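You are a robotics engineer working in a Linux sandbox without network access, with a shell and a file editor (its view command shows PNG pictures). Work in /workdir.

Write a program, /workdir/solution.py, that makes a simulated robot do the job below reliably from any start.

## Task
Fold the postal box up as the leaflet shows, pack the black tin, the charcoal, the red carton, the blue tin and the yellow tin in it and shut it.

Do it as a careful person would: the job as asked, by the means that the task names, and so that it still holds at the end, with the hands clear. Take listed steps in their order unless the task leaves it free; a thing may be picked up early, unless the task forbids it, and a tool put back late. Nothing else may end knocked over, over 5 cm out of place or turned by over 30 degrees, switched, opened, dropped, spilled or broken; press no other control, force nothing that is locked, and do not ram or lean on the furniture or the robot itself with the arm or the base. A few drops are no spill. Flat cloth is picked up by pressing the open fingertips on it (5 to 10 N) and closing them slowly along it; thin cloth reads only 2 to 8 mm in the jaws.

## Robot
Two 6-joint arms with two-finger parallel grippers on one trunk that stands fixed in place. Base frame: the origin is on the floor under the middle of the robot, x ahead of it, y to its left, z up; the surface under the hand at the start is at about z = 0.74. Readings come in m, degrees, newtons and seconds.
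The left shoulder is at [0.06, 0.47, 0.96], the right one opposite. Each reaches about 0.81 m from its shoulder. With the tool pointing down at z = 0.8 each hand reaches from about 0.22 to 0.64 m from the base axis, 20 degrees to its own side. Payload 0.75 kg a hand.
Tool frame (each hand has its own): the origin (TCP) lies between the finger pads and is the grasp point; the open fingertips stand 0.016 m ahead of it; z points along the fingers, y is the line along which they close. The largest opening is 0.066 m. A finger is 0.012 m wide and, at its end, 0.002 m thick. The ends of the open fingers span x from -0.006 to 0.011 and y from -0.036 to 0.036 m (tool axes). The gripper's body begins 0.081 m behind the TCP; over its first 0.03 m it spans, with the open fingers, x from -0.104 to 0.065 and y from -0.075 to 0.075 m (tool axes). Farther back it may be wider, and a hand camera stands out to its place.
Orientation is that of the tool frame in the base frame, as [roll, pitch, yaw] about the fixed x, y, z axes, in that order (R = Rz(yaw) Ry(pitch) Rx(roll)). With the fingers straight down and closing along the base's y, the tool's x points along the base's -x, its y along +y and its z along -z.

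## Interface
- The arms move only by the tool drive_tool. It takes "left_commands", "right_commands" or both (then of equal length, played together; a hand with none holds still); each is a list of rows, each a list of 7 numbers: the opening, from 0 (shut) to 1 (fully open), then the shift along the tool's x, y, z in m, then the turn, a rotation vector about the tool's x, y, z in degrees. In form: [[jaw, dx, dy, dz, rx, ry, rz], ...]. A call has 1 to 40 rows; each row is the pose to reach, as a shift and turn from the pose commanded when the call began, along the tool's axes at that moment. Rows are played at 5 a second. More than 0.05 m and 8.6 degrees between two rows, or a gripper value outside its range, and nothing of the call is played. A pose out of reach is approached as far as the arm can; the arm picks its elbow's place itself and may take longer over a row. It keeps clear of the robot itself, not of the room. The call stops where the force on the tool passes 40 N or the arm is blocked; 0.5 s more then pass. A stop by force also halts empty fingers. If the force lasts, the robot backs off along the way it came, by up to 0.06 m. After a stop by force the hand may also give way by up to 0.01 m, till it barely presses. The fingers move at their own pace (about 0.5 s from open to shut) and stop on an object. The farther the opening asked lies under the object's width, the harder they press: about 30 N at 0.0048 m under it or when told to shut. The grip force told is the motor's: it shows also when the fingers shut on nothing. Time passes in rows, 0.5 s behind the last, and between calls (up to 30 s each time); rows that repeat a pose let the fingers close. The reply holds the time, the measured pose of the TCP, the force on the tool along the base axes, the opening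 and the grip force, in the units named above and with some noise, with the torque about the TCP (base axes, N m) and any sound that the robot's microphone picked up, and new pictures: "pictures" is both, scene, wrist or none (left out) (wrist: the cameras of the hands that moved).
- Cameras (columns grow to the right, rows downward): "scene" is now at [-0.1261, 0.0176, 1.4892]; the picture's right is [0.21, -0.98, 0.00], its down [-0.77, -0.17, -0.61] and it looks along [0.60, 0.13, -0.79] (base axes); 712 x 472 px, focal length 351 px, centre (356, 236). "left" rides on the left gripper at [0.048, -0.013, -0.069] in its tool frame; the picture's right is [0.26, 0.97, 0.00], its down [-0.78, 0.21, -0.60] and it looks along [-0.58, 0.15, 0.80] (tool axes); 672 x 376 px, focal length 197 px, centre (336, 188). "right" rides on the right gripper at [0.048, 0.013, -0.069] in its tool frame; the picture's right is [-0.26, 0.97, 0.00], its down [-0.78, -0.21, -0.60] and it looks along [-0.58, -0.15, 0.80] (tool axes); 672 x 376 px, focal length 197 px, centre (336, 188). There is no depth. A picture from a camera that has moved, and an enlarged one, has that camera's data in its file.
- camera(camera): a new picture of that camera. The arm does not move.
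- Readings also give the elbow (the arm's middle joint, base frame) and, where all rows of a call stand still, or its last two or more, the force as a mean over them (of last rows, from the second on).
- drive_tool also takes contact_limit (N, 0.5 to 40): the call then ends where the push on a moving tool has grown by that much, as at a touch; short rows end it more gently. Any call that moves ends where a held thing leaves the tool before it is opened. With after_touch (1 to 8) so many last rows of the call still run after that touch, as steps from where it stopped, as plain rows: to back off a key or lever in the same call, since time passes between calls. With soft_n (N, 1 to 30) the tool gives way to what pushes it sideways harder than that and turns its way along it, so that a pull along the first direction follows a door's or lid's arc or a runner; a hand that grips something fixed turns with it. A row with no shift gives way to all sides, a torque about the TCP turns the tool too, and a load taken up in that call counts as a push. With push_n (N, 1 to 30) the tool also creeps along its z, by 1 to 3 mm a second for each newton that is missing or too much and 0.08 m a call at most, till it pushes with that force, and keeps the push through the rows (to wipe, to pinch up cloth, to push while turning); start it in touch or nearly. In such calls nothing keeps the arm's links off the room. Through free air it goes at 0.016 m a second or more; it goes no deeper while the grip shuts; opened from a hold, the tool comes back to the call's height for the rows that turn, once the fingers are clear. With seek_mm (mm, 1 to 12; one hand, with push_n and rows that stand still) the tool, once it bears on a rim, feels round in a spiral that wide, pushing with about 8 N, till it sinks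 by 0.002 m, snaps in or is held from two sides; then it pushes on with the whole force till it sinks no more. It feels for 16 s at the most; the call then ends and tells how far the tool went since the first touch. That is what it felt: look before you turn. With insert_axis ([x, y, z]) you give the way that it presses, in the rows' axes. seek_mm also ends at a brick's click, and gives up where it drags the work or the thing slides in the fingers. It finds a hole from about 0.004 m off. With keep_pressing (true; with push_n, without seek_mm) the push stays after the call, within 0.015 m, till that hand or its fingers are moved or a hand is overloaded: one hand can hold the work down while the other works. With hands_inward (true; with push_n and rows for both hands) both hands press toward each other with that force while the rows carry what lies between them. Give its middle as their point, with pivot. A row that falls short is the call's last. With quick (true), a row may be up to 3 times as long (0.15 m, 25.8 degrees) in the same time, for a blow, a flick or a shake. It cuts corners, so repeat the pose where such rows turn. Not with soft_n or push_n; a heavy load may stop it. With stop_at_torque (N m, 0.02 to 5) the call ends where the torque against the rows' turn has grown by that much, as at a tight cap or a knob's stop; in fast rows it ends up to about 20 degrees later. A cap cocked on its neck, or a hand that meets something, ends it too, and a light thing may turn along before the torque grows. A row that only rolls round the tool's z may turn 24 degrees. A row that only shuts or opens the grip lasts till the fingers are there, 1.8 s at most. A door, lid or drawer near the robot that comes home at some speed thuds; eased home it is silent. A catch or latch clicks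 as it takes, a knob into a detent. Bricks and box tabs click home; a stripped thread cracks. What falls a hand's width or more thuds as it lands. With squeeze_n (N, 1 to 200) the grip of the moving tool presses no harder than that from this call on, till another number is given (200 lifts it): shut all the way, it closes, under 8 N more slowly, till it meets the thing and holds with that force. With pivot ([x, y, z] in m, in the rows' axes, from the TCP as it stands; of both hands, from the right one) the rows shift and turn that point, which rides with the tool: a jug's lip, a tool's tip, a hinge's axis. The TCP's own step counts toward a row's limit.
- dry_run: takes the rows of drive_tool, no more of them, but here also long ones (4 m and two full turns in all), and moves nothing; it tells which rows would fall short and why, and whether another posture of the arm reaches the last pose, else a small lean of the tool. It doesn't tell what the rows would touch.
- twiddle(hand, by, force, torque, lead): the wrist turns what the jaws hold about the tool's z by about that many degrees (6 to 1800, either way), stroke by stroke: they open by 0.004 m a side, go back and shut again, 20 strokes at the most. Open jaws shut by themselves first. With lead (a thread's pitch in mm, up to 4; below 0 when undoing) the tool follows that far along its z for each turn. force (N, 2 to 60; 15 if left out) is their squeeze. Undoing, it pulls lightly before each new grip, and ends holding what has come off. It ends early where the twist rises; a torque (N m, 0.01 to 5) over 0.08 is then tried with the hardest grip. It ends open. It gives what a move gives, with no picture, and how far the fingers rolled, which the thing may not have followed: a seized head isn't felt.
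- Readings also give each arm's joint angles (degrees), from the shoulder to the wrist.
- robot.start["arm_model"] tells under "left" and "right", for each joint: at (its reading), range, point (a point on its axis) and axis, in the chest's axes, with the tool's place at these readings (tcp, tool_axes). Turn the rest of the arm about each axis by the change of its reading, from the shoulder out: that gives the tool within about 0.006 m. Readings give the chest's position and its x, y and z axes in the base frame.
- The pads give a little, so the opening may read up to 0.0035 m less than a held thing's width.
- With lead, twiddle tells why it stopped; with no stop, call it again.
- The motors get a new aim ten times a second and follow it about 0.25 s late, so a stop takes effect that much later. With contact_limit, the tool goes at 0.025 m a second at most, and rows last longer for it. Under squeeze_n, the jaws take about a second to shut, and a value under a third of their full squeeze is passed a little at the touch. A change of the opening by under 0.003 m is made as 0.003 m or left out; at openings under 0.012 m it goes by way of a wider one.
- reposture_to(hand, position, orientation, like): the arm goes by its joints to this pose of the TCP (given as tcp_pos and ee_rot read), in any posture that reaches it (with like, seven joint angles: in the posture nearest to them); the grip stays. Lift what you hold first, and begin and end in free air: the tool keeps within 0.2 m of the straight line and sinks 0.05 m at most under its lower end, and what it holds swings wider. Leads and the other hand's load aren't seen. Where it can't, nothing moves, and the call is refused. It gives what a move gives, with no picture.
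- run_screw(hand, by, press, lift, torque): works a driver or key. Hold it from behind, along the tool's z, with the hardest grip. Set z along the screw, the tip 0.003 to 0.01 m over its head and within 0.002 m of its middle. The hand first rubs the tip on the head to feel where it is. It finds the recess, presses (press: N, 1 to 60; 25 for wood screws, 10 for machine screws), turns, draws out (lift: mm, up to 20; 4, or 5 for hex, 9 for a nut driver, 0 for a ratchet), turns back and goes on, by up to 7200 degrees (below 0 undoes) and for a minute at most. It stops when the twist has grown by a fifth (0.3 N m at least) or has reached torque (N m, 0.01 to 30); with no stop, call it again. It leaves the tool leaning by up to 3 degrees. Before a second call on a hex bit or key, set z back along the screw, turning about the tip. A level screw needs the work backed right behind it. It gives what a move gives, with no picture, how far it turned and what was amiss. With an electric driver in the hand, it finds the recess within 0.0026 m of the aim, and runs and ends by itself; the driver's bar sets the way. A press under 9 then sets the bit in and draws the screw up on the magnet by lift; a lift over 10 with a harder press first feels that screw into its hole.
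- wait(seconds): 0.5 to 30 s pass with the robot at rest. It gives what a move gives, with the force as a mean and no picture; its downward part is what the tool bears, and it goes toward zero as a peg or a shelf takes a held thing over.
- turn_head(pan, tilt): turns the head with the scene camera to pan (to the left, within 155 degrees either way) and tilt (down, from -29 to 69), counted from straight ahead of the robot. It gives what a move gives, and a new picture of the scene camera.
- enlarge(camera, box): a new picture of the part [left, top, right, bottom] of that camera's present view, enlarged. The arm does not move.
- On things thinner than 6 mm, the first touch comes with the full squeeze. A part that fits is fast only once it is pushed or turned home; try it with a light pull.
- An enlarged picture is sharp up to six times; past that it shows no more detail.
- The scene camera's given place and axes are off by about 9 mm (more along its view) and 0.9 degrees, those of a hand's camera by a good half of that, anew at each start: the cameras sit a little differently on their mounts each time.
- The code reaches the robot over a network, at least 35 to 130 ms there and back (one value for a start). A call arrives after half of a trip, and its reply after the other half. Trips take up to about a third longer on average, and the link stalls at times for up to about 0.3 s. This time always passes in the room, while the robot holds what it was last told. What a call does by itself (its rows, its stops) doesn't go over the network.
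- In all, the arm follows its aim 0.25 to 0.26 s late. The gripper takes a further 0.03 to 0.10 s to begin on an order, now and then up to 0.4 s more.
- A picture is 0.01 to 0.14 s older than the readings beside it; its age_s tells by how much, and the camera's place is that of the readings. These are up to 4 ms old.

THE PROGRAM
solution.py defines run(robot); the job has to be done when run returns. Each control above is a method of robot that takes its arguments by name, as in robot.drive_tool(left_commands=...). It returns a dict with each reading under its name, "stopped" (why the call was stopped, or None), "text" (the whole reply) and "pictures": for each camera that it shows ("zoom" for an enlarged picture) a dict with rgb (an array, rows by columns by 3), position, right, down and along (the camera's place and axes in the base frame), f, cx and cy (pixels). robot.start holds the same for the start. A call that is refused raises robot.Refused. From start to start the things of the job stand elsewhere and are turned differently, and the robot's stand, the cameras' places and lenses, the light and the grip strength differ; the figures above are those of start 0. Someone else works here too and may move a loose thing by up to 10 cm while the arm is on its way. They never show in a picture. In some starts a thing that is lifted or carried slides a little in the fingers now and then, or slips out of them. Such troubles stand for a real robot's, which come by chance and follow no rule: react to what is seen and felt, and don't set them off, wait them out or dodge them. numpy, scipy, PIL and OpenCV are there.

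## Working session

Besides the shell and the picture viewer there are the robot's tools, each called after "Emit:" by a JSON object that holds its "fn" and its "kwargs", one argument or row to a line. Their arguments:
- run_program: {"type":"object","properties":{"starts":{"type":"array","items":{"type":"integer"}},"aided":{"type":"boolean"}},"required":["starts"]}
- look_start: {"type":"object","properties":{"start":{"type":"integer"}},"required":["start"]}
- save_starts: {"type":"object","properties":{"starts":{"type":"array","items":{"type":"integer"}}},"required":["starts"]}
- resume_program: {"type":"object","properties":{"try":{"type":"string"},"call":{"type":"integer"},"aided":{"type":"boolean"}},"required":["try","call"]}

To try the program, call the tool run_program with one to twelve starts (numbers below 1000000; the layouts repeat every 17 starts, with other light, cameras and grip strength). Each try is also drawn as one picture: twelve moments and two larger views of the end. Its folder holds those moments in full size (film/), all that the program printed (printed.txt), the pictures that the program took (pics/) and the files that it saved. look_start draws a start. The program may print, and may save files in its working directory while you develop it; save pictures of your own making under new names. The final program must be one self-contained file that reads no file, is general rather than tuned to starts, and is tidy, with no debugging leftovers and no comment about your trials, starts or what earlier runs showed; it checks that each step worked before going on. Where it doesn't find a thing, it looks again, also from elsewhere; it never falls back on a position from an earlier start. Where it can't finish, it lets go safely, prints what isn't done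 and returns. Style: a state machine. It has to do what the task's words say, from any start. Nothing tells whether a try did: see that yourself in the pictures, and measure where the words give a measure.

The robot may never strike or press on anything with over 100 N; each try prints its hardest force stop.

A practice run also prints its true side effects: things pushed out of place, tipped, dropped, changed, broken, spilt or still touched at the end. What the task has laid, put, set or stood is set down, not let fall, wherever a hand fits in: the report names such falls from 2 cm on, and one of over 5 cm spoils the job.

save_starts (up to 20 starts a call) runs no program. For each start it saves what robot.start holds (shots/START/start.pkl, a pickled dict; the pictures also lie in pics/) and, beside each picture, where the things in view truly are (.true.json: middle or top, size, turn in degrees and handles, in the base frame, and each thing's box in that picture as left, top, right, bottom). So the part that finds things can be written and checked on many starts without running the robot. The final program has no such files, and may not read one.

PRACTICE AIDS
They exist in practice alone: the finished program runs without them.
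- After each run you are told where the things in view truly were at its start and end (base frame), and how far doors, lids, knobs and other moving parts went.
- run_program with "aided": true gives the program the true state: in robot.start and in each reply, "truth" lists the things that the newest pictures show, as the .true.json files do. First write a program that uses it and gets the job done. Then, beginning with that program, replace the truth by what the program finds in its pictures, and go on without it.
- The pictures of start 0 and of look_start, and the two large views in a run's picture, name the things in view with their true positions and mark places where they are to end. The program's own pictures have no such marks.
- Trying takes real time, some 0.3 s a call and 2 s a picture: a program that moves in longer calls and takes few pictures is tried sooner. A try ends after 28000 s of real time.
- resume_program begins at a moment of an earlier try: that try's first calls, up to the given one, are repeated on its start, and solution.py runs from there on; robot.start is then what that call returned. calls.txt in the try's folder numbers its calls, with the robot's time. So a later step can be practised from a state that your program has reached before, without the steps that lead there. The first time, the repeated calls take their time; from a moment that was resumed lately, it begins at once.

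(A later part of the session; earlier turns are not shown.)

```bash
cd /workdir && cat src/f_sides.py src/g_ears.py
```

```text
# ---------------------------------------------------------------- the sides
# A flat side offers no hold. One finger pins it beside its back ear while the other bows that ear up;
# the raised ear is a handle to bend the side up a little; then the side can be pinched and folded over.

EAR_LENGTH = 0.0546
PIN_FORCE = 22
LOWEST_LEAN, OVERFOLD = 143, 155
EAR_LIFT_PITCHES = 0, -8, -14, -20, -26
WRENCH_PITCHES = 0, 10, 20, 30
PINCH_POSES = [(lean, pitch) for lean in (25, 20) for pitch in (0, 10, 20, 30, 40)]


def ear_lift_way(box, s, pitch, lean, opening=OPEN, force=0, ask=None, pin=None):
    """The front finger on the side next to its back ear, the other one beyond that ear's end."""
    pin = box(s * 0.123, EAR_Y + EAR_LENGTH - 0.0615, CARD) if pin is None else pin
    return tip_way(pin, tool_axes(-box.y, lean, pitch), opening, 1, -force * Z, ask)


def ear_lift_ways(box, s, pitch):
    return [shifted(ear_lift_way(box, s, pitch, -5), 0.04 * Z), ear_lift_way(box, s, pitch, 5, force=PIN_FORCE),
            shifted(ear_lift_way(box, s, pitch, -49, 0.056, PIN_FORCE), -0.01 * box.y)]


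def plan_lift(s, rig, box):
    return s, rig.right.first_that_fits(lambda a: ear_lift_ways(box, s, a), EAR_LIFT_PITCHES)


def lift_ear(rig, s, pitch):
    arm, box = rig.right, rig.box
    top, *rest = ear_lift_ways(box, s, pitch)
    arm.jump(top, rest, camera=box.x)
    arm.move(top, shifted(ear_lift_way(box, s, pitch, -4), 0.008 * Z), step=0.015)
    pin = arm.land(1)
    show(arm, 'landed %s' % ((pin - box(s * 0.123, EAR_Y + EAR_LENGTH - 0.0615, CARD)) @ box.R * 1000).round(1))
    level = math.degrees(math.asin((CARD - 0.0004) / OPEN))

    def way(lean, opening=OPEN, force=PIN_FORCE, ask=None):
        return ear_lift_way(box, s, pitch, lean, opening, force, ask, pin)

    arm.move(way(-3, force=8), way(-1, force=14), way(1, force=20), way(level), way(level))
    show(arm, 'level %s' % ((arm.tip(-1) - pin) @ box.R * 1000).round(1))
    arm.move(*[way(level, w, ask=0.03) for w in (0.064, 0.063, 0.062, 0.062, 0.062, 0.062)], squeeze_n=9)
    show(arm, 'closed')
    gap = arm.opening + 0.0015 - EAR_LENGTH
    if not 0.003 < gap < 0.012:
        raise Setback('the finger missed the end of the ear')

    def raised(angle, opening=None, force=PIN_FORCE, ask=0.03):
        along, up = gap + EAR_LENGTH * cos(angle), EAR_LENGTH * sin(angle)
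        return way(level - 1 - math.degrees(math.atan2(up, along)), opening or math.hypot(along, up), force, ask)

    arm.move(*[raised(a) for a in steps(0, 24, 3)])
    arm.move(*[raised(a) for a in steps(24, 58, 4)], *[raised(58)] * 22)
    show(arm, 'up')
    arm.move(raised(58, force=10), *[shifted(raised(58, w, 0, OPEN), 0.004 * Z) for w in (0.062, OPEN, OPEN)])
    arm.move(*[shifted(raised(a, OPEN, 0, OPEN), h * Z) for a, h in
               ((45, 0.004), (30, 0.005), (20, 0.008), (12, 0.014), (6, 0.025), (0, 0.06))], squeeze_n=200)


def wrench_way(box, s, pitch, angle, ask=0.01):
    """The raised back ear held by its two edges, and turned with the side about the side's crease."""
    ear, inward = box['ear', s, BACK], -s * box.x
    height = max(0.0075, CARD / 2 + 0.033 * sin(ear) - 0.010)
    grip = np.array([s * 0.1198, EAR_Y + 0.033 * cos(ear) - 0.008 * np.tan(np.radians(pitch)), height])
    hinge = box(s * HALF_X, grip[1], CARD / 2)
    fold = turn(np.cross(Z, inward), angle)
    return tip_way(hinge + fold @ (box(*grip) - hinge), tool_axes(inward, -angle, s * pitch), 0.043, ask=ask)


def wrench_ways(box, s, pitch):
    return [shifted(wrench_way(box, s, pitch, box['side', s], OPEN), 0.06 * Z),
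            wrench_way(box, s, pitch, box['side', s]), wrench_way(box, s, pitch, 58)]


def take_ear(arm, box, s, pitch, then):
    top, low, _ = wrench_ways(box, s, pitch)
    arm.jump(top, [low, *then])
    arm.move(top, low._replace(opening=OPEN), step=0.02)
    arm.grip(low.opening, 6)
    show(arm, 'ear gripped')
    if not 0.036 < arm.opening < 0.046:
        raise Setback('the fingers missed the ear')


def leave_ear(arm):
    arm.grip(0.054)
    arm.shift(-0.07 * arm.way.R[:, 2])


def plan_wrench(s, rig, box):
    return s, rig.right.first_that_fits(lambda a: wrench_ways(box, s, a), WRENCH_PITCHES)


def wrench_side(rig, s, pitch):
    arm, box = rig.right, rig.box
    ways = [wrench_way(box, s, pitch, a) for a in steps(box['side', s], 60, 4)]
    take_ear(arm, box, s, pitch, ways[-2:-1])
    arm.move(*ways, *ways[-1:] * 30)
    show(arm, 'wrenched')
    arm.move(*[wrench_way(box, s, pitch, a) for a in steps(60, 33, 6)])
    leave_ear(arm)


def wall_way(box, s, angle, pitch, y=0.03, height=0.016, opening=0.0, force=0):
    """The side between the fingers while it stands at this angle."""
    inward = -s * box.x
    fold = turn(np.cross(Z, inward), angle - 90)
    return tip_way(box(s * HALF_X, y, CARD / 2) + fold @ Z * height, fold @ tool_axes(inward, 0, s * pitch), opening,
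                   force=-force * Z)


def pinch_ways(box, s, lean, pitch):
    """The outer finger goes in under the leaning side; then the jaws close while they rise with its rim."""
    inward, start = -s * box.x, box['side', s]
    R = tool_axes(inward, lean, s * pitch)
    down = unit(R[:, 2] - box.y * (R[:, 2] @ box.y))

    def rim(angle):
        return box(s * (HALF_X + WALL * cos(angle) + CARD / 2 * sin(angle)), 0.03, CARD / 2 + WALL * sin(angle))

    def way(angle, depth, slack):
        gap = reach * np.tan(np.radians(max(0, 90 - lean - angle))) + CARD
        return tip_way(rim(angle) + down * depth - inward * slack / 2, R, gap + slack, -1, ask=gap + slack - CARD * (slack < 0.003))

    reach = min(0.031, (rim(start)[2] - TABLE - 0.004) / cos(lean))
    return ([way(start, d, slack) for d, slack in ((-0.03, 0.022), (0, 0.018), (reach, 0.014), (reach, 0.014),
                                                   (reach, 0.014), (reach, 0.008), (reach, 0.004))]
            + [way(a, reach, 0) for a in (start, *steps(start, 90 - lean, 2.5))])


def overfold_way(box, s, angle, pitch, height=0.016):
    """A raised back ear stands on the back wall like a foot till the side leans far enough to flatten it."""
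    foot = EAR_LENGTH * sin(max(0, box['ear', s, BACK])) * np.interp(angle, (90, 126, 144), (0, 0.6, 0))
    return shifted(wall_way(box, s, angle, pitch, height=height, force=np.interp(angle, (126, 144), (0, 4))), foot * Z)


def press_way(box, s, angle, pitch, ask=0.0):
    """The side pinched near its rim. Where the hand can lean no farther, the outer fingertip presses the side on."""
    spot = box.but({('side', s): angle}).on(('side', s), s * (HALF_X + 0.031), 0.03, -CARD / 2)
    gap = np.interp(angle, (LOWEST_LEAN, 152), (CARD, 0.009))
    return tip_way(spot, wall_way(box, s, min(angle, LOWEST_LEAN), pitch).R, gap, -1,
                   -np.interp(angle, (135, OVERFOLD), (0, 16)) * Z, gap if angle > LOWEST_LEAN else ask)


def fold_side_ways(box, s, far, lean, pitch):
    return pinch_ways(box, s, min(lean, 90 - box['side', s]), pitch) + [overfold_way(box, s, a, pitch) for a in (90, far)]


def plan_side(s, rig, box):
    """A side that lies low can only be pinched near its rim, which is enough to raise it for a second, deep pinch."""
    far = LOWEST_LEAN if box['side', s] > 42 else 98

    def ways(pose):
        return fold_side_ways(box, s, far, *pose) + [press_way(box, s, OVERFOLD, pose[1])] * (far == LOWEST_LEAN)

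    return s, far, *rig.right.first_that_fits(ways, PINCH_POSES)


def fold_side(rig, s, far, lean, pitch):
    arm, box = rig.right, rig.box
    ways = fold_side_ways(box, s, far, lean, pitch)
    arm.jump(ways[0], ways[1:], camera=box.y)
    arm.move(*ways[:7], step=0.015)
    show(arm, 'deep')
    arm.move(*ways[7:-2])
    pinch(arm, 'side')
    start = max(90 - lean, box['side', s])
    height = max(0.016, (arm.tip()[2] - TABLE - CARD / 2) / sin(start))
    arm.move(*[overfold_way(box, s, a, pitch, height) for a in steps(start, far, 2.5)])
    rig.call('wait', seconds=2 if far == LOWEST_LEAN else 7)
    show(arm, 'held')
    arm.move(*[wall_way(box, s, a, pitch, height=height) for a in steps(far, max(0.56 * far, start), 6)])
    if far == LOWEST_LEAN:
        press_side(arm, box, s, pitch)
    arm.grip(0.024)
    arm.shift(0.03 * Z - 0.04 * arm.way.R[:, 2])


def press_side(arm, box, s, pitch):
    """Card keeps three fifths of a fold. A side that leans out holds its ears too high for the front wall's top."""
    arm.grip(0.02)
    arm.move(*[wall_way(box, s, 80, pitch, height=0.031, opening=0.02)] * 3)
    pinch(arm, 'side')
    arm.move(*[press_way(box, s, a, pitch) for a in (*steps(80, 135, 5), *steps(135, OVERFOLD, 1.25))])
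    arm.rig.call('wait', seconds=7)
    show(arm, 'pressed')
    arm.move(*[press_way(box, s, a, pitch) for a in (*steps(OVERFOLD, 135, 3), *steps(135, 91, 6))])


def hold_way(box, s, y, pitch, opening=0.0, rise=0.0, force=0):
    """A standing side between the fingers."""
    way = wall_way(box, s, 90, pitch, y, 0.024, opening, force)
    return shifted(way, -rise * way.R[:, 2])


def pinch(arm, what):
    arm.grip(0, 4)
    if arm.opening < 0.0008:
        raise Setback(f'the fingers missed the {what}')


def take_side(arm, box, s, y, pitch, then=(), beside=None):
    top, low = (hold_way(box, s, y, pitch, 0.03, rise) for rise in (0.065, 0))
    arm.jump(top, flip=arm.best_flip([top, low, *then], beside=beside))
    arm.move(top, low, low, low, step=0.02)
    pinch(arm, 'side')


def leave_side(arm):
    arm.move(arm.way._replace(wrench=NO_WRENCH))
    arm.grip(0.024)
    arm.shift(-0.07 * arm.way.R[:, 2])


# ----------------------------------------------------------------- the ears
# The left hand holds the blank down while the right one pinches an ear and twists it in.
# An ear that stays short of square jams the wall that rises under it; a front ear beyond square stops the inner wall.

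EAR_PITCHES = 0, 7, 14
EAR_TWIST = {FRONT: 147, BACK: 154}


def anchor_ways(box, x, heading, lean):
    """The shut fingers on the flat inner wall; they lean along the box, turned toward its far side by the heading."""
    spot = box(x, -0.164, CARD)
    R = tool_axes(turn(Z, heading) @ box.y, lean)
    return [tip_way(spot + 0.07 * Z, R, 0), tip_way(spot + 0.009 * Z, R, 0), tip_way(spot, R, 0, force=-12 * Z)]


def anchor(arm, ways, flip):
    top, low, down = ways
    arm.jump(top, [low, down], flip=flip)
    arm.move(top, top, low, step=0.02)
    arm.land()
    arm.press(down.wrench[:3])


def lift_anchor(arm):
    arm.move(arm.way._replace(wrench=NO_WRENCH))
    arm.shift(0.08 * Z)


def ear_way(box, s, t, angle, pitch, opening=0.0, rise=0.0):
    """An ear between the fingers while it is turned in by this angle.

    The side is kept leaning out a little, or else a front ear's corner would catch in the floor's slot.
    """
    upright = turn(np.cross(Z, -s * box.x), -5)
    twist = turn(upright @ Z, s * t * angle) @ upright
    R = twist @ tool_axes(-s * box.x, 0, -s * t * pitch)
    spot = box(s * HALF_X, t * EAR_Y, CARD / 2) + twist @ (t * 0.035 * box.y + 0.028 * Z)
    return tip_way(spot - rise * R[:, 2], R, opening)


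def ear_ways(box, s, t, pitch):
    start = box['ear', s, t]
    return ([ear_way(box, s, t, start, pitch, 0.03, rise) for rise in (0.05, 0)]
            + [ear_way(box, s, t, a, pitch) for a in steps(start, EAR_TWIST[t], 36)])


def plan_ear(s, t, rig, box):
    """The left hand's waypoints and flip, the right hand's pitch, and where the left arm will be."""
    pitches = [pitch for pitch in EAR_PITCHES if rig.right.can(ear_ways(box, s, t, pitch))]
    if not pitches:
        raise Setback('an ear is out of reach')
    places = (-s * 0.072,) if t == FRONT else (0.03, -0.03)
    for x, heading, lean, flip in itertools.product(places, (-15, 0, 25), (35, 28, 42), FLIPS):
        ways = anchor_ways(box, x, heading, lean)
        if rig.left.strain(ways, flip) <= 0:
            beside = rig.left.body_along(ways[2:], flip)
            for pitch in pitches:
                if rig.right.can(ear_ways(box, s, t, pitch), beside):
                    return s, t, ways, flip, pitch, beside
    raise Setback('no room for both hands at an ear')


def fold_ear(rig, s, t, ways, flip, pitch, beside):
    arm, box = rig.right, rig.box
    anchor(rig.left, ways, flip)
    top, low, *rest = ear_ways(box, s, t, pitch)
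    arm.jump(top, flip=arm.best_flip([top, low, *rest], beside=beside))
    arm.move(top, low, low, low, step=0.02)
    pinch(arm, 'ear')
    arm.move(*[ear_way(box, s, t, a, pitch) for a in steps(box['ear', s, t], EAR_TWIST[t], 6)])
    rig.call('wait', seconds=7)
    show(arm, 'twisted')
    arm.move(*[ear_way(box, s, t, a, pitch) for a in steps(EAR_TWIST[t], 0.6 * EAR_TWIST[t], 6)])
    arm.grip(0.02)
    arm.shift(0.06 * Z)
    lift_anchor(rig.left)
```

```bash
cd /workdir && cat src/d_see.py
```

```text
# ------------------------------------------------------------------- seeing

GREY, BRIGHT = 128, 165
CARD_ON_TABLE = np.array([1.48, 1.27, 0.98])


class View:
    """A picture with its camera. R holds the picture's right, its down and the way it looks.

    Colours are scaled so that the table, given as `grey`, comes out a neutral GREY.
    `mask` marks the stuff that is looked for, card at first; `clear` marks what is not the robot.
    """

    def __init__(self, picture, grey=GREY, eye=None, R=None):
        self.eye = np.array(picture['position'], float) if eye is None else eye
        self.R = camera_axes(picture) if R is None else R
        self.f, self.middle = picture['f'], np.array([picture['cx'], picture['cy']]) - 0.5
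        self.rgb = (np.asarray(picture['rgb']) * (GREY / np.asarray(grey))).astype(np.float32)
        self.smooth = cv2.GaussianBlur(self.rgb, (0, 0), 0.7)
        r, g, b = cv2.split(self.smooth + 6)
        warm = (r > 1.2 * b) & (r > 1.03 * g) & (r < 1.45 * g) & (g > 1.08 * b)
        dark = (r < 0.3 * BRIGHT).astype(np.uint8)
        robot = cv2.dilate(cv2.morphologyEx(dark, cv2.MORPH_OPEN, np.ones((7, 7), np.uint8)), np.ones((5, 5), np.uint8))
        self.mask = (warm & (robot == 0)).astype(np.float32)
        self.clear = self.free = 1 - robot.astype(np.float32)

    def looking_for(self, colour):
        view = copy.copy(self)
        mask = cv2.morphologyEx(colour(*cv2.split(self.smooth + 6)).astype(np.uint8), cv2.MORPH_CLOSE, np.ones((3, 3)))
        for contour in cv2.findContours(mask, cv2.RETR_EXTERNAL, cv2.CHAIN_APPROX_SIMPLE)[0]:
            if cv2.minEnclosingCircle(contour)[1] < 0.06 * self.f:
                cv2.fillConvexPoly(mask, cv2.convexHull(contour), 1)
        view.mask = mask.astype(np.float32)
        view.clear, view.free = 1 - view.mask, np.ones_like(view.mask)
        return view

    def seen_from(self, eye, R):
        view = copy.copy(self)
        view.eye, view.R = eye, R
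        return view

    def project(self, points):
        d = (points - self.eye) @ self.R
        return self.middle + self.f * d[..., :2] / np.maximum(d[..., 2:], 0.01)

    def on_level(self, pixels, z):
        """Where the rays through these pixels meet a level plane."""
        d = (np.asarray(pixels, float) - self.middle) / self.f
        d = np.concatenate([d, np.ones_like(d[..., :1])], axis=-1) @ self.R.T
        return self.eye + d * (z - self.eye[2]) / d[..., 2:]

    def sample(self, image, pixels):
        u, v = np.moveaxis(pixels.astype(np.float32), -1, 0)
        return cv2.remap(image, u, v, cv2.INTER_LINEAR)

    def edge_profiles(self, box, edges, reach):
        """For each outline point: its pixel, the normal there, and how much the colour steps along that normal."""
        points = np.vstack([box.place(name, p) for name, (p, n) in edges.items()])
        normals = np.vstack([n @ box.frame(name)[0].T for name, (p, n) in edges.items()])
        tangents = np.vstack([np.cross(n, Z) @ box.frame(name)[0].T for name, (p, n) in edges.items()])
        uv = self.project(points)
        along = self.project(points + 0.0012 * tangents) - uv
        across = along[:, ::-1] * (1, -1) / (np.linalg.norm(along, axis=1, keepdims=True) + 1e-9)
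        across *= np.sign(((self.project(points + 0.001 * normals) - uv) * across).sum(axis=1, keepdims=True) + 1e-9)
        line = uv[:, None] + across[:, None] * np.arange(-reach - 3, reach + 4)[:, None]
        colour = sum(self.sample(self.smooth, line + k * along[:, None]) for k in (-1, 0, 1)) / 3
        change = colour[:, 4:-2] - colour[:, 2:-4]
        step = np.hypot(0.6 * change[..., 1], 1.2 * (change[..., 0] - 1.2 * change[..., 2])) / BRIGHT
        inside = self.sample(self.mask, line)[:, :-6] * self.sample(self.clear, line)[:, 6:]
        in_picture = ((line > 1) & (line < np.array(self.rgb.shape[1::-1]) - 2)).all(axis=2)
        return uv, across, step * inside * in_picture[:, :-6] * in_picture[:, 6:]

    def match(self, box, edges, reach):
        """The nearest strong edge to each outline point: its pixel, its normal and how far to trust it."""
        uv, across, step = self.edge_profiles(box, edges, reach + 1)
        offsets = np.arange(-reach - 1, reach + 2)
        peak = (step >= np.roll(step, 1, axis=1)) & (step >= np.roll(step, -1, axis=1))
        k = (np.sqrt(step) * peak * np.exp(-(offsets / (1.3 * reach)) ** 2))[:, 1:-1].argmax(axis=1) + 1
        a, b, c = (step[np.arange(len(k)), k + i] for i in (-1, 0, 1))
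        found = offsets[k] + np.clip((c - a) / (2 * (2 * b - a - c) + 1e-6), -0.5, 0.5)
        return uv + across * found[:, None], across, np.clip((b - 0.04) / 0.08, 0, 1)

    def agreement(self, box):
        """The share of the outline that lies on an edge, of the part that the robot doesn't hide."""
        edges = box.edges(self.eye)
        if not edges:
            return 0.0
        uv, _, step = self.edge_profiles(box, edges, 1)
        return np.clip((step.max(axis=1) - 0.04) / 0.08, 0, 1).sum() / (self.sample(self.free, uv[None]).sum() + 5)

    def outline(self, box, edges):
        return self.project(np.vstack([box.place(name, p) for name, (p, n) in edges.items()]))


def align(scene_for, x, spread, reaches):
    """Fit parameters so that outlines fall on the pictures' edges.

    scene_for(x) gives the box and the views; spread is how far each parameter may stray.
    Returns the parameters and the share of the outline that lies on an edge.
    """
    x0, x, spread = np.array(x, float), np.array(x, float), np.array(spread, float)
    share = 0.0
    for reach in reaches:
        box, views = scene_for(x)
        edges = [box.edges(view.eye) for view in views]
        target, across, trust = (np.concatenate(m) for m in
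                                 zip(*(view.match(box, e, reach) for view, e in zip(views, edges))))

        def misses(x):
            box, views = scene_for(x)
            return ((np.vstack([view.outline(box, e) for view, e in zip(views, edges)]) - target) * across).sum(axis=1)

        r = misses(x)
        J = np.column_stack([(misses(x + 0.01 * spread * d) - r) / 0.01 for d in np.eye(len(x))])
        d = np.zeros(len(x))
        for scale in np.maximum(reach * np.array([0.6, 0.4, 0.25, 0.2, 0.15]), 0.6):
            w = trust / (1 + ((r + J @ d) / scale) ** 2) ** 2 / (3 * scale) ** 2
            d = np.linalg.solve(J.T @ (w[:, None] * J) + np.eye(len(x)), -J.T @ (w * r) - (x - x0) / spread)
        x = x + d * spread
        share = (trust * (np.abs(r + J @ d) < 1.2)).mean()
    return x, share


GRID = 0.004
GRID_X, GRID_Y = np.arange(0.10, 0.85, GRID), np.arange(-0.80, 0.50, GRID)


def plan_of(view, image, z=TABLE):
    """An image of the view as seen from straight above; rows run along x, columns along y."""
    x, y = np.meshgrid(GRID_X, GRID_Y, indexing='ij')
    return view.sample(image, view.project(np.stack([x, y, np.full_like(x, z)], axis=-1)))


def table_colour(picture):
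    """The colour of the table in a wide picture: the least warm of what covers much of it."""
    view = View(picture)
    colours = plan_of(view, view.smooth)[np.ix_((GRID_X > 0.3) & (GRID_X < 0.52), (GRID_Y > -0.5) & (GRID_Y < 0.3))]
    colours = colours[(colours.min(axis=2) > 55) & (colours.max(axis=2) < 245)]
    ranked = colours[np.argsort(colours[:, 0] / colours[:, 2])]
    return np.median(ranked[len(ranked) // 20:len(ranked) // 4], axis=0) if len(ranked) > 100 else GREY


def card_colour(pictures, box):
    """The colour of the flat blank in close pictures of it."""
    spots = np.array([[box(x, y) for x in np.linspace(-0.07, 0.07, 10) for y in np.linspace(-0.14, 0.26, 30)]])
    colours = np.vstack([view.sample(view.smooth, view.project(spots))[0] for view in map(View, pictures)])
    return np.median(colours[colours.min(axis=1) > 55], axis=0)


def shadow(thing, eye, corner, shape):
    """Mask of the table's cells that a thing hides from the eye, in a grid that begins at this corner."""
    mask = np.zeros(shape, np.uint8)
    for points in thing.pieces():
        rays = points - eye
        cells = ((eye + rays * (TABLE - eye[2]) / rays[:, 2:])[:, :2] - corner) / GRID
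        cv2.fillConvexPoly(mask, cv2.convexHull(np.round(cells[:, ::-1] * 16).astype(np.int32)), 1, shift=4)
    return mask


def find(view, thing, yaws, span=9.0):
    """How well the best patch of a thing's colour and shape fits, and the thing there. Far patches count less."""
    half, margin = (90, 13) if isinstance(thing, Box) else (22, 7)
    plan, best = cv2.copyMakeBorder(plan_of(view, view.mask), *[half] * 4, cv2.BORDER_CONSTANT), (-1, thing)
    where = 1 / (1 + (np.hypot(GRID_X[:, None] - thing['x'], GRID_Y - thing['y']) / span) ** 2)
    for yaw in yaws:
        shape = shadow(thing.but({'yaw': yaw}), view.eye, thing.centre[:2] - half * GRID, (2 * half + 1,) * 2)
        ring = cv2.dilate(shape, np.ones((margin, margin), np.uint8)) - shape
        pattern = (shape / shape.sum() - 0.8 * ring / ring.sum()).astype(np.float32)
        _, score, _, (j, i) = cv2.minMaxLoc(cv2.matchTemplate(plan, pattern, cv2.TM_CCORR) * where)
        if score > best[0]:
            best = score, thing.but({'x': GRID_X[i], 'y': GRID_Y[j], 'yaw': yaw})
    return best


class Table:
    """The table's near edge and a map of how high the things on it may stand, made while the blank is flat."""

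    LOW, HIGH, LEAFLET_SLOPE, PLATE_HIDES = 0.012, 0.055, 5, 0.244

    def __init__(self, view, blank, goods):
        plan = plan_of(view, view.smooth) + 4
        r, g, b = cv2.split(np.log(plan / GREY))
        borders = cv2.Canny(np.clip(110 * np.log(plan / BRIGHT) + 200, 0, 255).astype(np.uint8), 35, 60, L2gradient=True)
        plain = (-0.35 < r - b) & (r - b < 0.21) & (np.abs(r - g) < 0.13) & (g > -1) & (borders == 0)
        plain = cv2.morphologyEx(plain.astype(np.uint8), cv2.MORPH_OPEN, np.ones((3, 3), np.uint8))
        plain |= cv2.dilate(shadow(blank, view.eye, (GRID_X[0], GRID_Y[0]), plain.shape), np.ones((5, 5), np.uint8))
        plain[GRID_X < self.PLATE_HIDES] = 0
        _, parts, sizes, _ = cv2.connectedComponentsWithStats(plain, connectivity=4)
        wide = (sizes[:, cv2.CC_STAT_AREA] > 800) & (GRID_X[sizes[:, cv2.CC_STAT_TOP]] < 0.45)
        free = (wide[parts] & (parts > 0)).astype(np.uint8)
        ahead = free[:, (GRID_Y > -0.45) & (GRID_Y < 0.2) & free.any(axis=0)]
        self.edge = np.median(GRID_X[ahead.argmax(axis=0)]) - GRID
        free = cv2.morphologyEx(free, cv2.MORPH_CLOSE, np.ones((3, 3), np.uint8), iterations=2)
        free[GRID_X < self.edge + 0.015] = 1
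        self.apart, depth = (GRID * cv2.distanceTransform(m, cv2.DIST_L2, 5) for m in (free, 1 - free))
        self.height = np.full(free.shape, self.HIGH)
        for good in goods:
            self.height[np.hypot(GRID_X[:, None] - good['x'], GRID_Y - good['y']) < 0.125] = self.LOW
        behind = GRID_X > max(good['x'] for good in goods) + 0.055
        self.height[behind] = np.clip(self.LEAFLET_SLOPE * depth[behind], self.HIGH, 0.31)

    @staticmethod
    def cells(points):
        return tuple(np.clip(np.round((points[..., k] - axis[0]) / GRID).astype(int), 0, len(axis) - 1)
                     for k, axis in enumerate((GRID_X, GRID_Y)))

    def gap(self, points, picking=False):
        """How far each point is from what stands on the table; for picking, the goods' board is left out."""
        apart, height = self.apart[self.cells(points)], self.height[self.cells(points)]
        above = np.where(picking & (height == self.LOW), 1.0, points[:, 2] - TABLE - height)
        return np.where(apart > 0, np.maximum(apart - GRID / 2, above), above)


class Likeness:
    """Scores how well a box, drawn at half size, explains a view's outline and its sharp edges.

    Some folds look alike from the head, so those of the expected box have a head start.
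    """

    def __init__(self, view, expected):
        self.view, self.expected = view, expected
        self.card = cv2.resize(view.mask, None, fx=0.5, fy=0.5, interpolation=cv2.INTER_AREA)
        small = cv2.resize(view.smooth, None, fx=0.5, fy=0.5, interpolation=cv2.INTER_AREA)
        shade = np.clip(110 * np.log((small + 15) / BRIGHT) + 200, 0, 255).astype(np.uint8)
        self.edges = (cv2.Canny(shade, 55, 90, L2gradient=True) > 0) & (cv2.dilate(self.card, np.ones((3, 3))) > 0.5)
        rows, columns = np.indices(self.card.shape, np.float32)
        self.rays = np.dstack([(2 * np.dstack([columns, rows]) + 0.5 - view.middle) / view.f, np.ones_like(rows)])

    def draw(self, box):
        """Which panel each pixel shows, counted from 1."""
        view, size = self.view, np.array(self.card.shape[::-1])
        labels, nearest = np.zeros(self.card.shape, np.uint8), np.full(self.card.shape, 9.0)
        for label, (name, panel) in enumerate(PANELS.items(), 1):
            R, p = box.frame(name)
            corners = box.place(name, np.vstack([panel.outline + Z * CARD / 2, panel.outline - Z * CARD / 2]))
            uv, depths = (view.project(corners) - 0.5) / 2, (corners - view.eye) @ view.R[:, 2]
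            low, high = (np.clip(v, 0, size).astype(int) for v in (uv.min(axis=0), uv.max(axis=0) + 2))
            if (high > low).all():
                part = np.s_[low[1]:high[1], low[0]:high[0]]
                mask = np.zeros_like(labels[part])
                cv2.fillConvexPoly(mask, cv2.convexHull(np.round((uv - low) * 16).astype(np.int32)), 1, shift=4)
                depth = (p - view.eye) @ R[:, 2] / (self.rays[part] @ (view.R.T @ R[:, 2]) + 1e-9)
                depth = np.clip(depth, depths.min(), depths.max())
                shown = (mask > 0) & (depth < nearest[part])
                labels[part][shown], nearest[part][shown] = label, depth[shown]
        return labels

    def __call__(self, box):
        labels = self.draw(box)
        borders = cv2.morphologyEx(labels, cv2.MORPH_GRADIENT, np.ones((2, 2), np.uint8)) > 0
        near = cv2.morphologyEx(labels, cv2.MORPH_GRADIENT, np.ones((4, 4), np.uint8)) > 0
        surprise = min(50, 2 * sum(abs(box[name] - self.expected[name]) for name in PANELS))
        return (self.edges & near).sum() - 0.25 * borders.sum() - 0.15 * np.abs((labels > 0) - self.card).sum() - surprise


def best_angles(likeness, box, ranges):
    """The box with the creases named in ranges at the angles that look most like the view."""
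    scores = {}
    low, high = np.array(list(ranges.values()), float).T
    expected = np.clip([box[name] for name in ranges], low, high)

    def score(angles):
        key = tuple(np.round(angles, 1))
        if key not in scores:
            scores[key] = likeness(box.but(dict(zip(ranges, key))))
        return scores[key]

    def climb(angles):
        moves = [np.array(m) for m in itertools.product((0, -1, 1), repeat=len(angles)) if np.abs(m).sum() <= 2]
        for size in (8, 4, 4, 2, 2, 1):
            angles = max((np.clip(angles + size * m, low, high) for m in moves), key=score)
        return angles

    count = min(30, round(150 ** (1 / len(ranges))))
    grid = sorted(itertools.product(*np.linspace(low, high, count).T), key=lambda a: -score(np.array(a)))
    return box.but(dict(zip(ranges, max((climb(np.array(a)) for a in [expected, *grid[:3]]), key=score))))


def fit_box(views, box, spreads, reaches):
    """The box with the values named in spreads fitted to the views, and the share of its outline that fits."""
    def scene_for(x):
        return box.but(dict(zip(spreads, x))), views
    x, share = align(scene_for, [box[name] for name in spreads], list(spreads.values()), reaches)
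    return scene_for(x)[0], share


def fit_good(view, good):
    """The share of a good's outline that fits a view, and the good as fitted."""
    for reaches in (14, 9, 5), (5, 3, 2, 2):
        good, _ = fit_box([view], good, {'x': 0.01, 'y': 0.01, 'yaw': 12}, reaches)
    return view.agreement(good), good


def sameness(before, after, good, reach=12):
    """How alike a held good looks in two pictures of the hand's camera, if it may shift by a few pixels."""
    def detail(view):
        shade = np.log(cv2.GaussianBlur(view.rgb, (0, 0), 1.5).sum(axis=2) + 60)
        return shade - cv2.GaussianBlur(shade, (0, 0), 6)

    mask = np.zeros(before.mask.shape, np.uint8)
    cv2.fillConvexPoly(mask, cv2.convexHull(before.project(good.pieces()[0]).astype(np.int32)), 1)
    x, y, w, h = cv2.boundingRect(mask)
    pattern = (detail(before) * mask)[y:y + h, x:x + w]
    around = cv2.copyMakeBorder(detail(after), *[reach] * 4, cv2.BORDER_CONSTANT)[y:y + h + 2 * reach, x:x + w + 2 * reach]
    return cv2.matchTemplate(around, pattern, cv2.TM_CCORR_NORMED, mask=mask[y:y + h, x:x + w]).max()


def fit_camera(view, box, reaches):
    """The view with its camera moved to where the box looks as it does in the picture."""
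    def scene_for(x):
        return box, [view.seen_from(view.eye + x[:3], from_rotvec(x[3:]) @ view.R)]
    return scene_for(align(scene_for, np.zeros(6), [0.012] * 3 + [1] * 3, reaches)[0])[1][0]


def fit_arm(arm, shots, box, loose):
    """The arm's errors from pictures of the flat blank, as (joints, picture); loose lets the blank move too."""
    views = [View(picture, arm.grey) for _, picture in shots]
    n = len(arm.errors)

    def scene_for(x):
        return (box.but(dict(zip(('x', 'y', 'yaw'), x[n:]))),
                [view.seen_from(*arm.camera_pose(q, picture, x[:n])) for view, (q, picture) in zip(views, shots)])

    start = [*np.zeros(n), box['x'], box['y'], box['yaw']]
    spread = [*arm.ERROR_SPREAD, *np.array([0.02, 0.02, 1.0]) * (1 if loose else 1e-3)]
    x, _ = align(scene_for, start, spread, (45, 35, 28, 20, 14, 10, 7, 5, 3, 2, 2))
    box, views = scene_for(x)
    return x[:n], box, [view.agreement(box) for view in views]
```

```bash
cd /workdir && sed -n '/inner wall down/,/press the tabs/p' runs/087_start39/log.txt | sed -E 's/ +/ /g' | cut -c1-170; echo; sed -n '/inner wall down/,/press the tabs/p' runs/087_start43/log.txt | sed -E 's/ +/ /g' | cut -c1-170
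```

```text
[309] == fold fold the inner wall down
[309] == move_box fold the inner wall down
[318] survey t=580.9 true [0.397, -0.109] 180, est [ 0.392 -0.109] -179.6
[318] == fold fold the inner wall down
 over l err [-1.7 3.2 -2.4] [0.4 0.6 0.4] F [-4.3, 7.5, 14.2] w 0.0618 1.9
 half l err [-2.9 4. -7. ] [0.4 0.6 0. ] F [-5.2, 10.9, 3.0] w 0.0288 1.0
 down l err [-2.3 -4.4 5.3] [-0.9 0. 0.2] F [3.9, -12.9, -3.5] w 0.0205 21.5
 rolled up l err [-1.7 -1.4 0.5] [-0.2 0.1 0.1] F [5.1, -12.8, -4.2] w 0.0182 16.8
 rolled up l err [-1.2 -0.3 1.1] [-0.5 0.4 0.3] F [6.0, -13.5, -4.7] w 0.0139 23.6
 rolled up l err [-0.3 -0.5 0.9] [0. 0.1 0.2] F [4.8, -11.6, -4.2] w 0.0097 24.0
 rolled down l err [-0.9 1.7 -0.6] [-0.3 0.7 1.3] F [-4.2, 13.6, 11.2] w 0.0102 23.9
 [341] TEXT stopped in row 5 (left hand): the held thing left the tool; the commanded pose is now the measured one
 rolled up l err [-0.3 0.5 0.8] [-0.2 0.2 0.1] F [1.9, -4.2, 0.1] w 0.0116 19.0
 rolled down l err [-0. 1.3 -1. ] [-0.6 0.6 1.1] F [-5.4, 14.9, 10.2] w 0.0102 19.8
 rolled down l err [-0.4 1.9 -1.3] [-0.4 0.5 1.2] F [-5.8, 16.8, 10.6] w 0.0101 24.0
 rolled down l err [-0.6 2.4 -1.3] [-0.3 0.7 1.3] F [-6.6, 18.3, 11.4] w 0.0102 24.0
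 rolled down l err [-0.6 2.7 -1.2] [-0.5 0.6 1. ] F [-5.1, 16.6, 11.4] w 0.0102 23.8
 SETBACK the tabs did not go into their slots ['state:2569', 'fold:2405', 'tuck_front:1726', 'squeeze_wall:1711']
setback: the tabs did not go into their slots
[366] == recover 
 [370] TEXT heard: click, click
[416] survey t=774.5 true [0.398, -0.111] -180, est [ 0.392 -0.11 ] -179.1, front=/92, top=/90, inner=/90
[416] == fold press the tabs home

[324] == fold fold the inner wall down
[324] == move_box fold the inner wall down
[333] survey t=607.8 true [0.417, -0.14] 173, est [ 0.405 -0.139] 174.0, top=/53, sideF=/90
[333] == fold fold the inner wall down
 over l err [-2.5 2.4 -2.2] [0. 0.8 0.5] F [-7.0, 12.8, 17.7] w 0.0629 0.0
 half l err [-4.3 3.6 -8.2] [0.3 1. 0.6] F [-3.2, 9.7, 4.0] w 0.0289 1.4
 down l err [-4.4 -3.4 0.6] [-1.4 0.6 0.5] F [3.5, -16.7, -5.8] w 0.0211 31.6
 rolled up l err [ 0.3 2.5 -0.9] [0.4 0.1 0.2] F [3.6, -8.9, -5.5] w 0.01 22.4
 [345] TEXT heard: click, click
 rolled down l err [ 0.1 2.7 -2.6] [-1.2 1.1 2.4] F [-1.3, 9.6, 12.3] w 0.01 33.2
[354] survey t=647.3 true [0.417, -0.14] 174, est [ 0.405 -0.139] 174.1, front=/90, top=/90, inner=/90, sideF=/87
[354] == fold press the tabs home
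```

```bash
cd /workdir && sed -n '/== reach pack the charcoal/,/== reach pack the red/p' runs/088_start52/log.txt | sed -E 's/ +/ /g' | cut -c1-150 | head -40; grep -h 'cpu' runs/088*/log.txt | sort | uniq -c | sort -k3 -n | tail -12; cat dev/sim.py; cat dev/h1.py; cat dev/fake.py
```

```text
[484] == reach pack the charcoal
 at hand 0.0 [0. 0. 0.] 0
 SETBACK the charcoal is not where it was ['state:2599', 'reach:2466', 'doubt:2371']
setback: the charcoal is not where it was
[487] == recover 
[492] survey t=893.2 true [0.358, -0.035] -173, est [ 0.353 -0.042] -173.6, wingF=/87
 black tin in box [ 0. 29. 3.] yaw -0 err [ -1.7 -5.5 -10. ] -1 tilt 0
 fits charcoal [0. 0.48 0.85 0.67]
 charcoal [0.512 0.156 0.748] yaw -168 err [ -2.6 -11.5 -10. ] -1 tilt 0
[493] == reach pack the charcoal
 at hand 0.89 [ 0.2 -0.9 0. ] 0
[496] == pack pack the charcoal
 gripped l err [-0.2 -0.8 1. ] [0. 0.3 0.1] F [5.9, -2.4, -4.4] w 0.0288 30.5
 TRUE good-tip [ 3. 12. 8.] -77.0 tilt 0
 over l err [-1.1 2.3 -2.8] [ 0.4 -0. 0.1] F [-10.0, 16.4, 0.2] w 0.0288 30.5
 TRUE good-tip [3. 8. 8.] -83.0 tilt 3
 at hand same 0.83 (10, 0, 0, 0.02) -3
 set l err [ 0.2 -1.2 1.1] [-0.5 -0. 0.1] F [-9.1, 13.5, 5.2] w 0.0288 30.4
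 TRUE good-tip [3. 9. 7.] -83.0 tilt 3
[514] survey t=921.4 true [0.358, -0.035] -173, est [ 0.353 -0.042] -173.6
 black tin in box [ 0. 29. 3.] yaw -0 err [ -1.7 -5.4 -10. ] -1 tilt 0
 charcoal in box [-56. 23. 3.] yaw 1 err [ -4.4 -7.2 -10. ] 0 tilt 0
[515] == reach pack the red carton
      4    cpu 6s in plan_packing
exec(open('/workdir/dev/fake.py').read())
def moved(rig,goal):
    for n,g in rig.goods.items():
        if rig.box.holds(g):
            x,y,z=goal(*rig.box.local(g.centre)); rig.goods[n]=g.but({'x':x,'y':y,'z':z,'yaw':g['yaw']+goal['yaw']-rig.box['yaw']})
    rig.box=goal
def sim(s):
    job=fake_job(s); rig=job.rig; job.sight.find_goods=lambda:0; out=[]; T0=time.time()
    for _ in range(60):
        t0=time.time(); st=job.decide()
        if st is None: out.append('DONE'); break
        if st=='check_goods':
            try:
                st=job.check_goods(); st=job.plan_packing() if st=='plan_packing' else st
            except Setback as e: out.append(f'STUCK {e}'); break
        step=job.step; plan=None if st=='move_box' else job.plan_for(step); nm=''.join(w[0] for w in step.name.split() if w!='the')
        if plan is None:
            try: goal,move,*how=choose_place(rig,step.place,step.plan)
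            except Setback as e: out.append(f'STUCK at {step.name}: {e} ({time.time()-t0:.0f}s)'); break
            out.append(f"<{move.__name__[-4:]} {goal['x']:.3f} {goal['y']:.3f} {goal['yaw']:.0f} {time.time()-t0:.0f}s>"); moved(rig,goal); continue
        out.append(nm)
        if st=='reach': job.packed.add(job.good); rig.goods[plan[0].good.name]=plan[1].good; t,u=plan; out[-1]+=f'({int(t.flip[0,0]<0)},{t.pitch},{t.offset*1000:.0f},{t.lean}/{u.lean})'
        else: rig.box=rig.box.but(step.outcomes[0]); job.seatings+=step is SEAT_STEP
    print(s,f'edge {rig.table.edge:.3f} {time.time()-T0:.0f}s',' '.join(out),flush=True)
for s in sys.argv[1:]: sim(int(s))
exec(open('/workdir/dev/fake.py').read())
def draw(view,box,k=1):
    im=cv2.resize(view.rgb.clip(0,255).astype(np.uint8),None,fx=k,fy=k,interpolation=cv2.INTER_CUBIC)[:,:,::-1].copy()
    for u,v in view.outline(box,box.edges(view.eye)):
        if abs(u)<5000 and abs(v)<5000: cv2.circle(im,(int((u+0.5)*k*16-8),int((v+0.5)*k*16-8)),20,(0,0,255),-1,cv2.LINE_AA,4)
    return im
def sheet(ims,cols=2,path='/tmp/a.png'):
    h=max(i.shape[0] for i in ims); w=max(i.shape[1] for i in ims); rows=(len(ims)+cols-1)//cols; W=np.zeros((h*rows,w*cols,3),np.uint8)
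    for i,m in enumerate(ims): W[i//cols*h:i//cols*h+m.shape[0],i%cols*w:i%cols*w+m.shape[1]]=m
    cv2.imwrite(path,W)
def desc(b): return f"{b.centre[:2].round(3)} {b['yaw']:.1f} "+' '.join(f"{short(n)}={b[n]:.0f}" for n in PANELS if abs(b[n])>1)
def why(arm,ways,flip,beside=None):
    q=None; out=[]
    beside = arm.other.body(arm.other.joints) if beside is None else beside
    for i,way in enumerate(ways):
        last,q=q,arm.joints_for(way,None,flip); aim=q+arm.load_of(q,way); p,R=forward(arm.hand,q); x,_,z=(p+HAND_POINTS@R.T).T
        d={'lo%d'%(JOINT_RANGE[:,0]-aim).argmax():(JOINT_RANGE[:,0]-aim).max(),'hi%d'%(aim-JOINT_RANGE[:,1]).argmax():(aim-JOINT_RANGE[:,1]).max(),'straight':STRAIGHT_WRIST-least_bend(q if last is None else last,q),
           'jump':0 if last is None else np.abs(q-last)[[3,5]].max()-190,'plate':1000*np.minimum(PLATE_EDGE-x,PLATE_TOP-z).max(),'lee':-1000*arm.rig.leeway(way,flip),'apart':1000*(APART-cdist(arm.body(q),beside).min())}
        out+=[(k,round(v,1),i) for k,v in d.items() if v>0]
    best={}
    for k,v,i in out:
        if v>best.get(k,(0,))[0]: best[k]=(v,i)
    return ' '.join(f'{k}={v:.0f}@{i}' for k,(v,i) in best.items()) or 'ok'
import glob,pickle,time,json,sys
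from PIL import Image
for f in sorted(glob.glob('/workdir/src/*.py')): exec(compile(open(f).read(),f,'exec'))
_p=print
RESUME=''; exec(open('/workdir/dev/dbg.py').read()); print=_p
np.set_printoptions(precision=3, suppress=True, linewidth=200)
def load(run,tag='',i=-1):
    d=pickle.load(open(sorted(glob.glob(f'/workdir/runs/{run}*/ck_*{tag}*.pkl'))[i],'rb'))
    job=Job(_Start(None,d)); restore(job,d); return job
def loadpic(f):
    d=json.load(open(f[:-4]+'.json')); d['rgb']=np.array(Image.open(f).convert('RGB')); return d
def things(s,cam='scene'):
    T=json.load(open(f'/workdir/shots/{s}/pics/000_{cam}.true.json')); T=T['things'] if isinstance(T,dict) else T
    return {t['name']:t for t in T}
def fake_job(s):
    """a job at start s as after calibration, from the truth"""
    d=pickle.load(open(sorted(glob.glob('/workdir/runs/069_start25/ck_*cal*.pkl'))[-1],'rb'))
    job=Job(_Start(None,d)); rig=job.rig; T=things(s); t=T['postal box']
    for a in (rig.left,rig.right): a.errors=np.zeros(18); a.errors[11]=-0.011
    rig.box=Box({'x':t['centre'][0],'y':t['centre'][1],'yaw':t['yaw']})
    p=loadpic(f'/workdir/shots/{s}/pics/000_scene.png'); w=fit_camera(View(p,table_colour(p)),rig.box,(15,10,6,4,3,2))
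    for n in GOODS:
        for cam in ('scene','left','right'):
            if n in things(s,cam): t=things(s,cam)[n]; break
        rig.goods[n]=Good({'name':n,'x':t['centre'][0],'y':t['centre'][1],'z':BOARD,'yaw':t['yaw']+(90 if t['size'][0]>t['size'][1]+.005 else 0)})
    m=cv2.morphologyEx((w.smooth.max(axis=2)<75).astype(np.uint8),cv2.MORPH_CLOSE,np.ones((11,11),np.uint8)); m=cv2.dilate(m,np.ones((9,9),np.uint8))
    P=w.on_level(np.dstack(np.indices(m.shape)[::-1]),TABLE); by=np.mean([g['y'] for g in rig.goods.values()])
    w.smooth[(m>0)&(P[...,0]>0.4)&(P[...,0]<0.6)&(P[...,1]<by-0.085)&(P[...,1]>by-0.62)]=128; w.smooth=cv2.medianBlur(w.smooth,3)
    rig.table=Table(w,rig.box,rig.goods.values()); job.wide=w
    return job
UP={('side',1):84,('side',-1):84}; EARS={**UP,**{('ear',s,t):84 for s in (1,-1) for t in (1,-1)}}
TRAY={**EARS,**TUCKED}; OPENBOX={**TRAY,'back':44,'lid':10,('wing',1):91,('wing',-1):91,'flap':65}
def fmap(title,fn,vals={},yaws=(160,180,200),xs=np.arange(0.34,0.481,0.02),ys=(-0.06,-0.10,-0.14,-0.18,-0.22,-0.26,-0.30)):
    print(title,' x=',xs.round(2),yaws); t0=time.time()
    for y in ys:
        row=[]
        for yaw in yaws:
            r=''
            for x in xs:
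                try: k=fn(Box({'x':x,'y':y,'yaw':yaw,**vals})); r+=k if isinstance(k,str) else '#'
                except Setback as e: r+='.' if 'reach' in str(e) else '-'
            row.append(r)
        print('  y=%.2f'%y,'   '.join(row))
    print('  %.0f ms each'%((time.time()-t0)*1000/len(ys)/len(xs)/len(yaws)))
```

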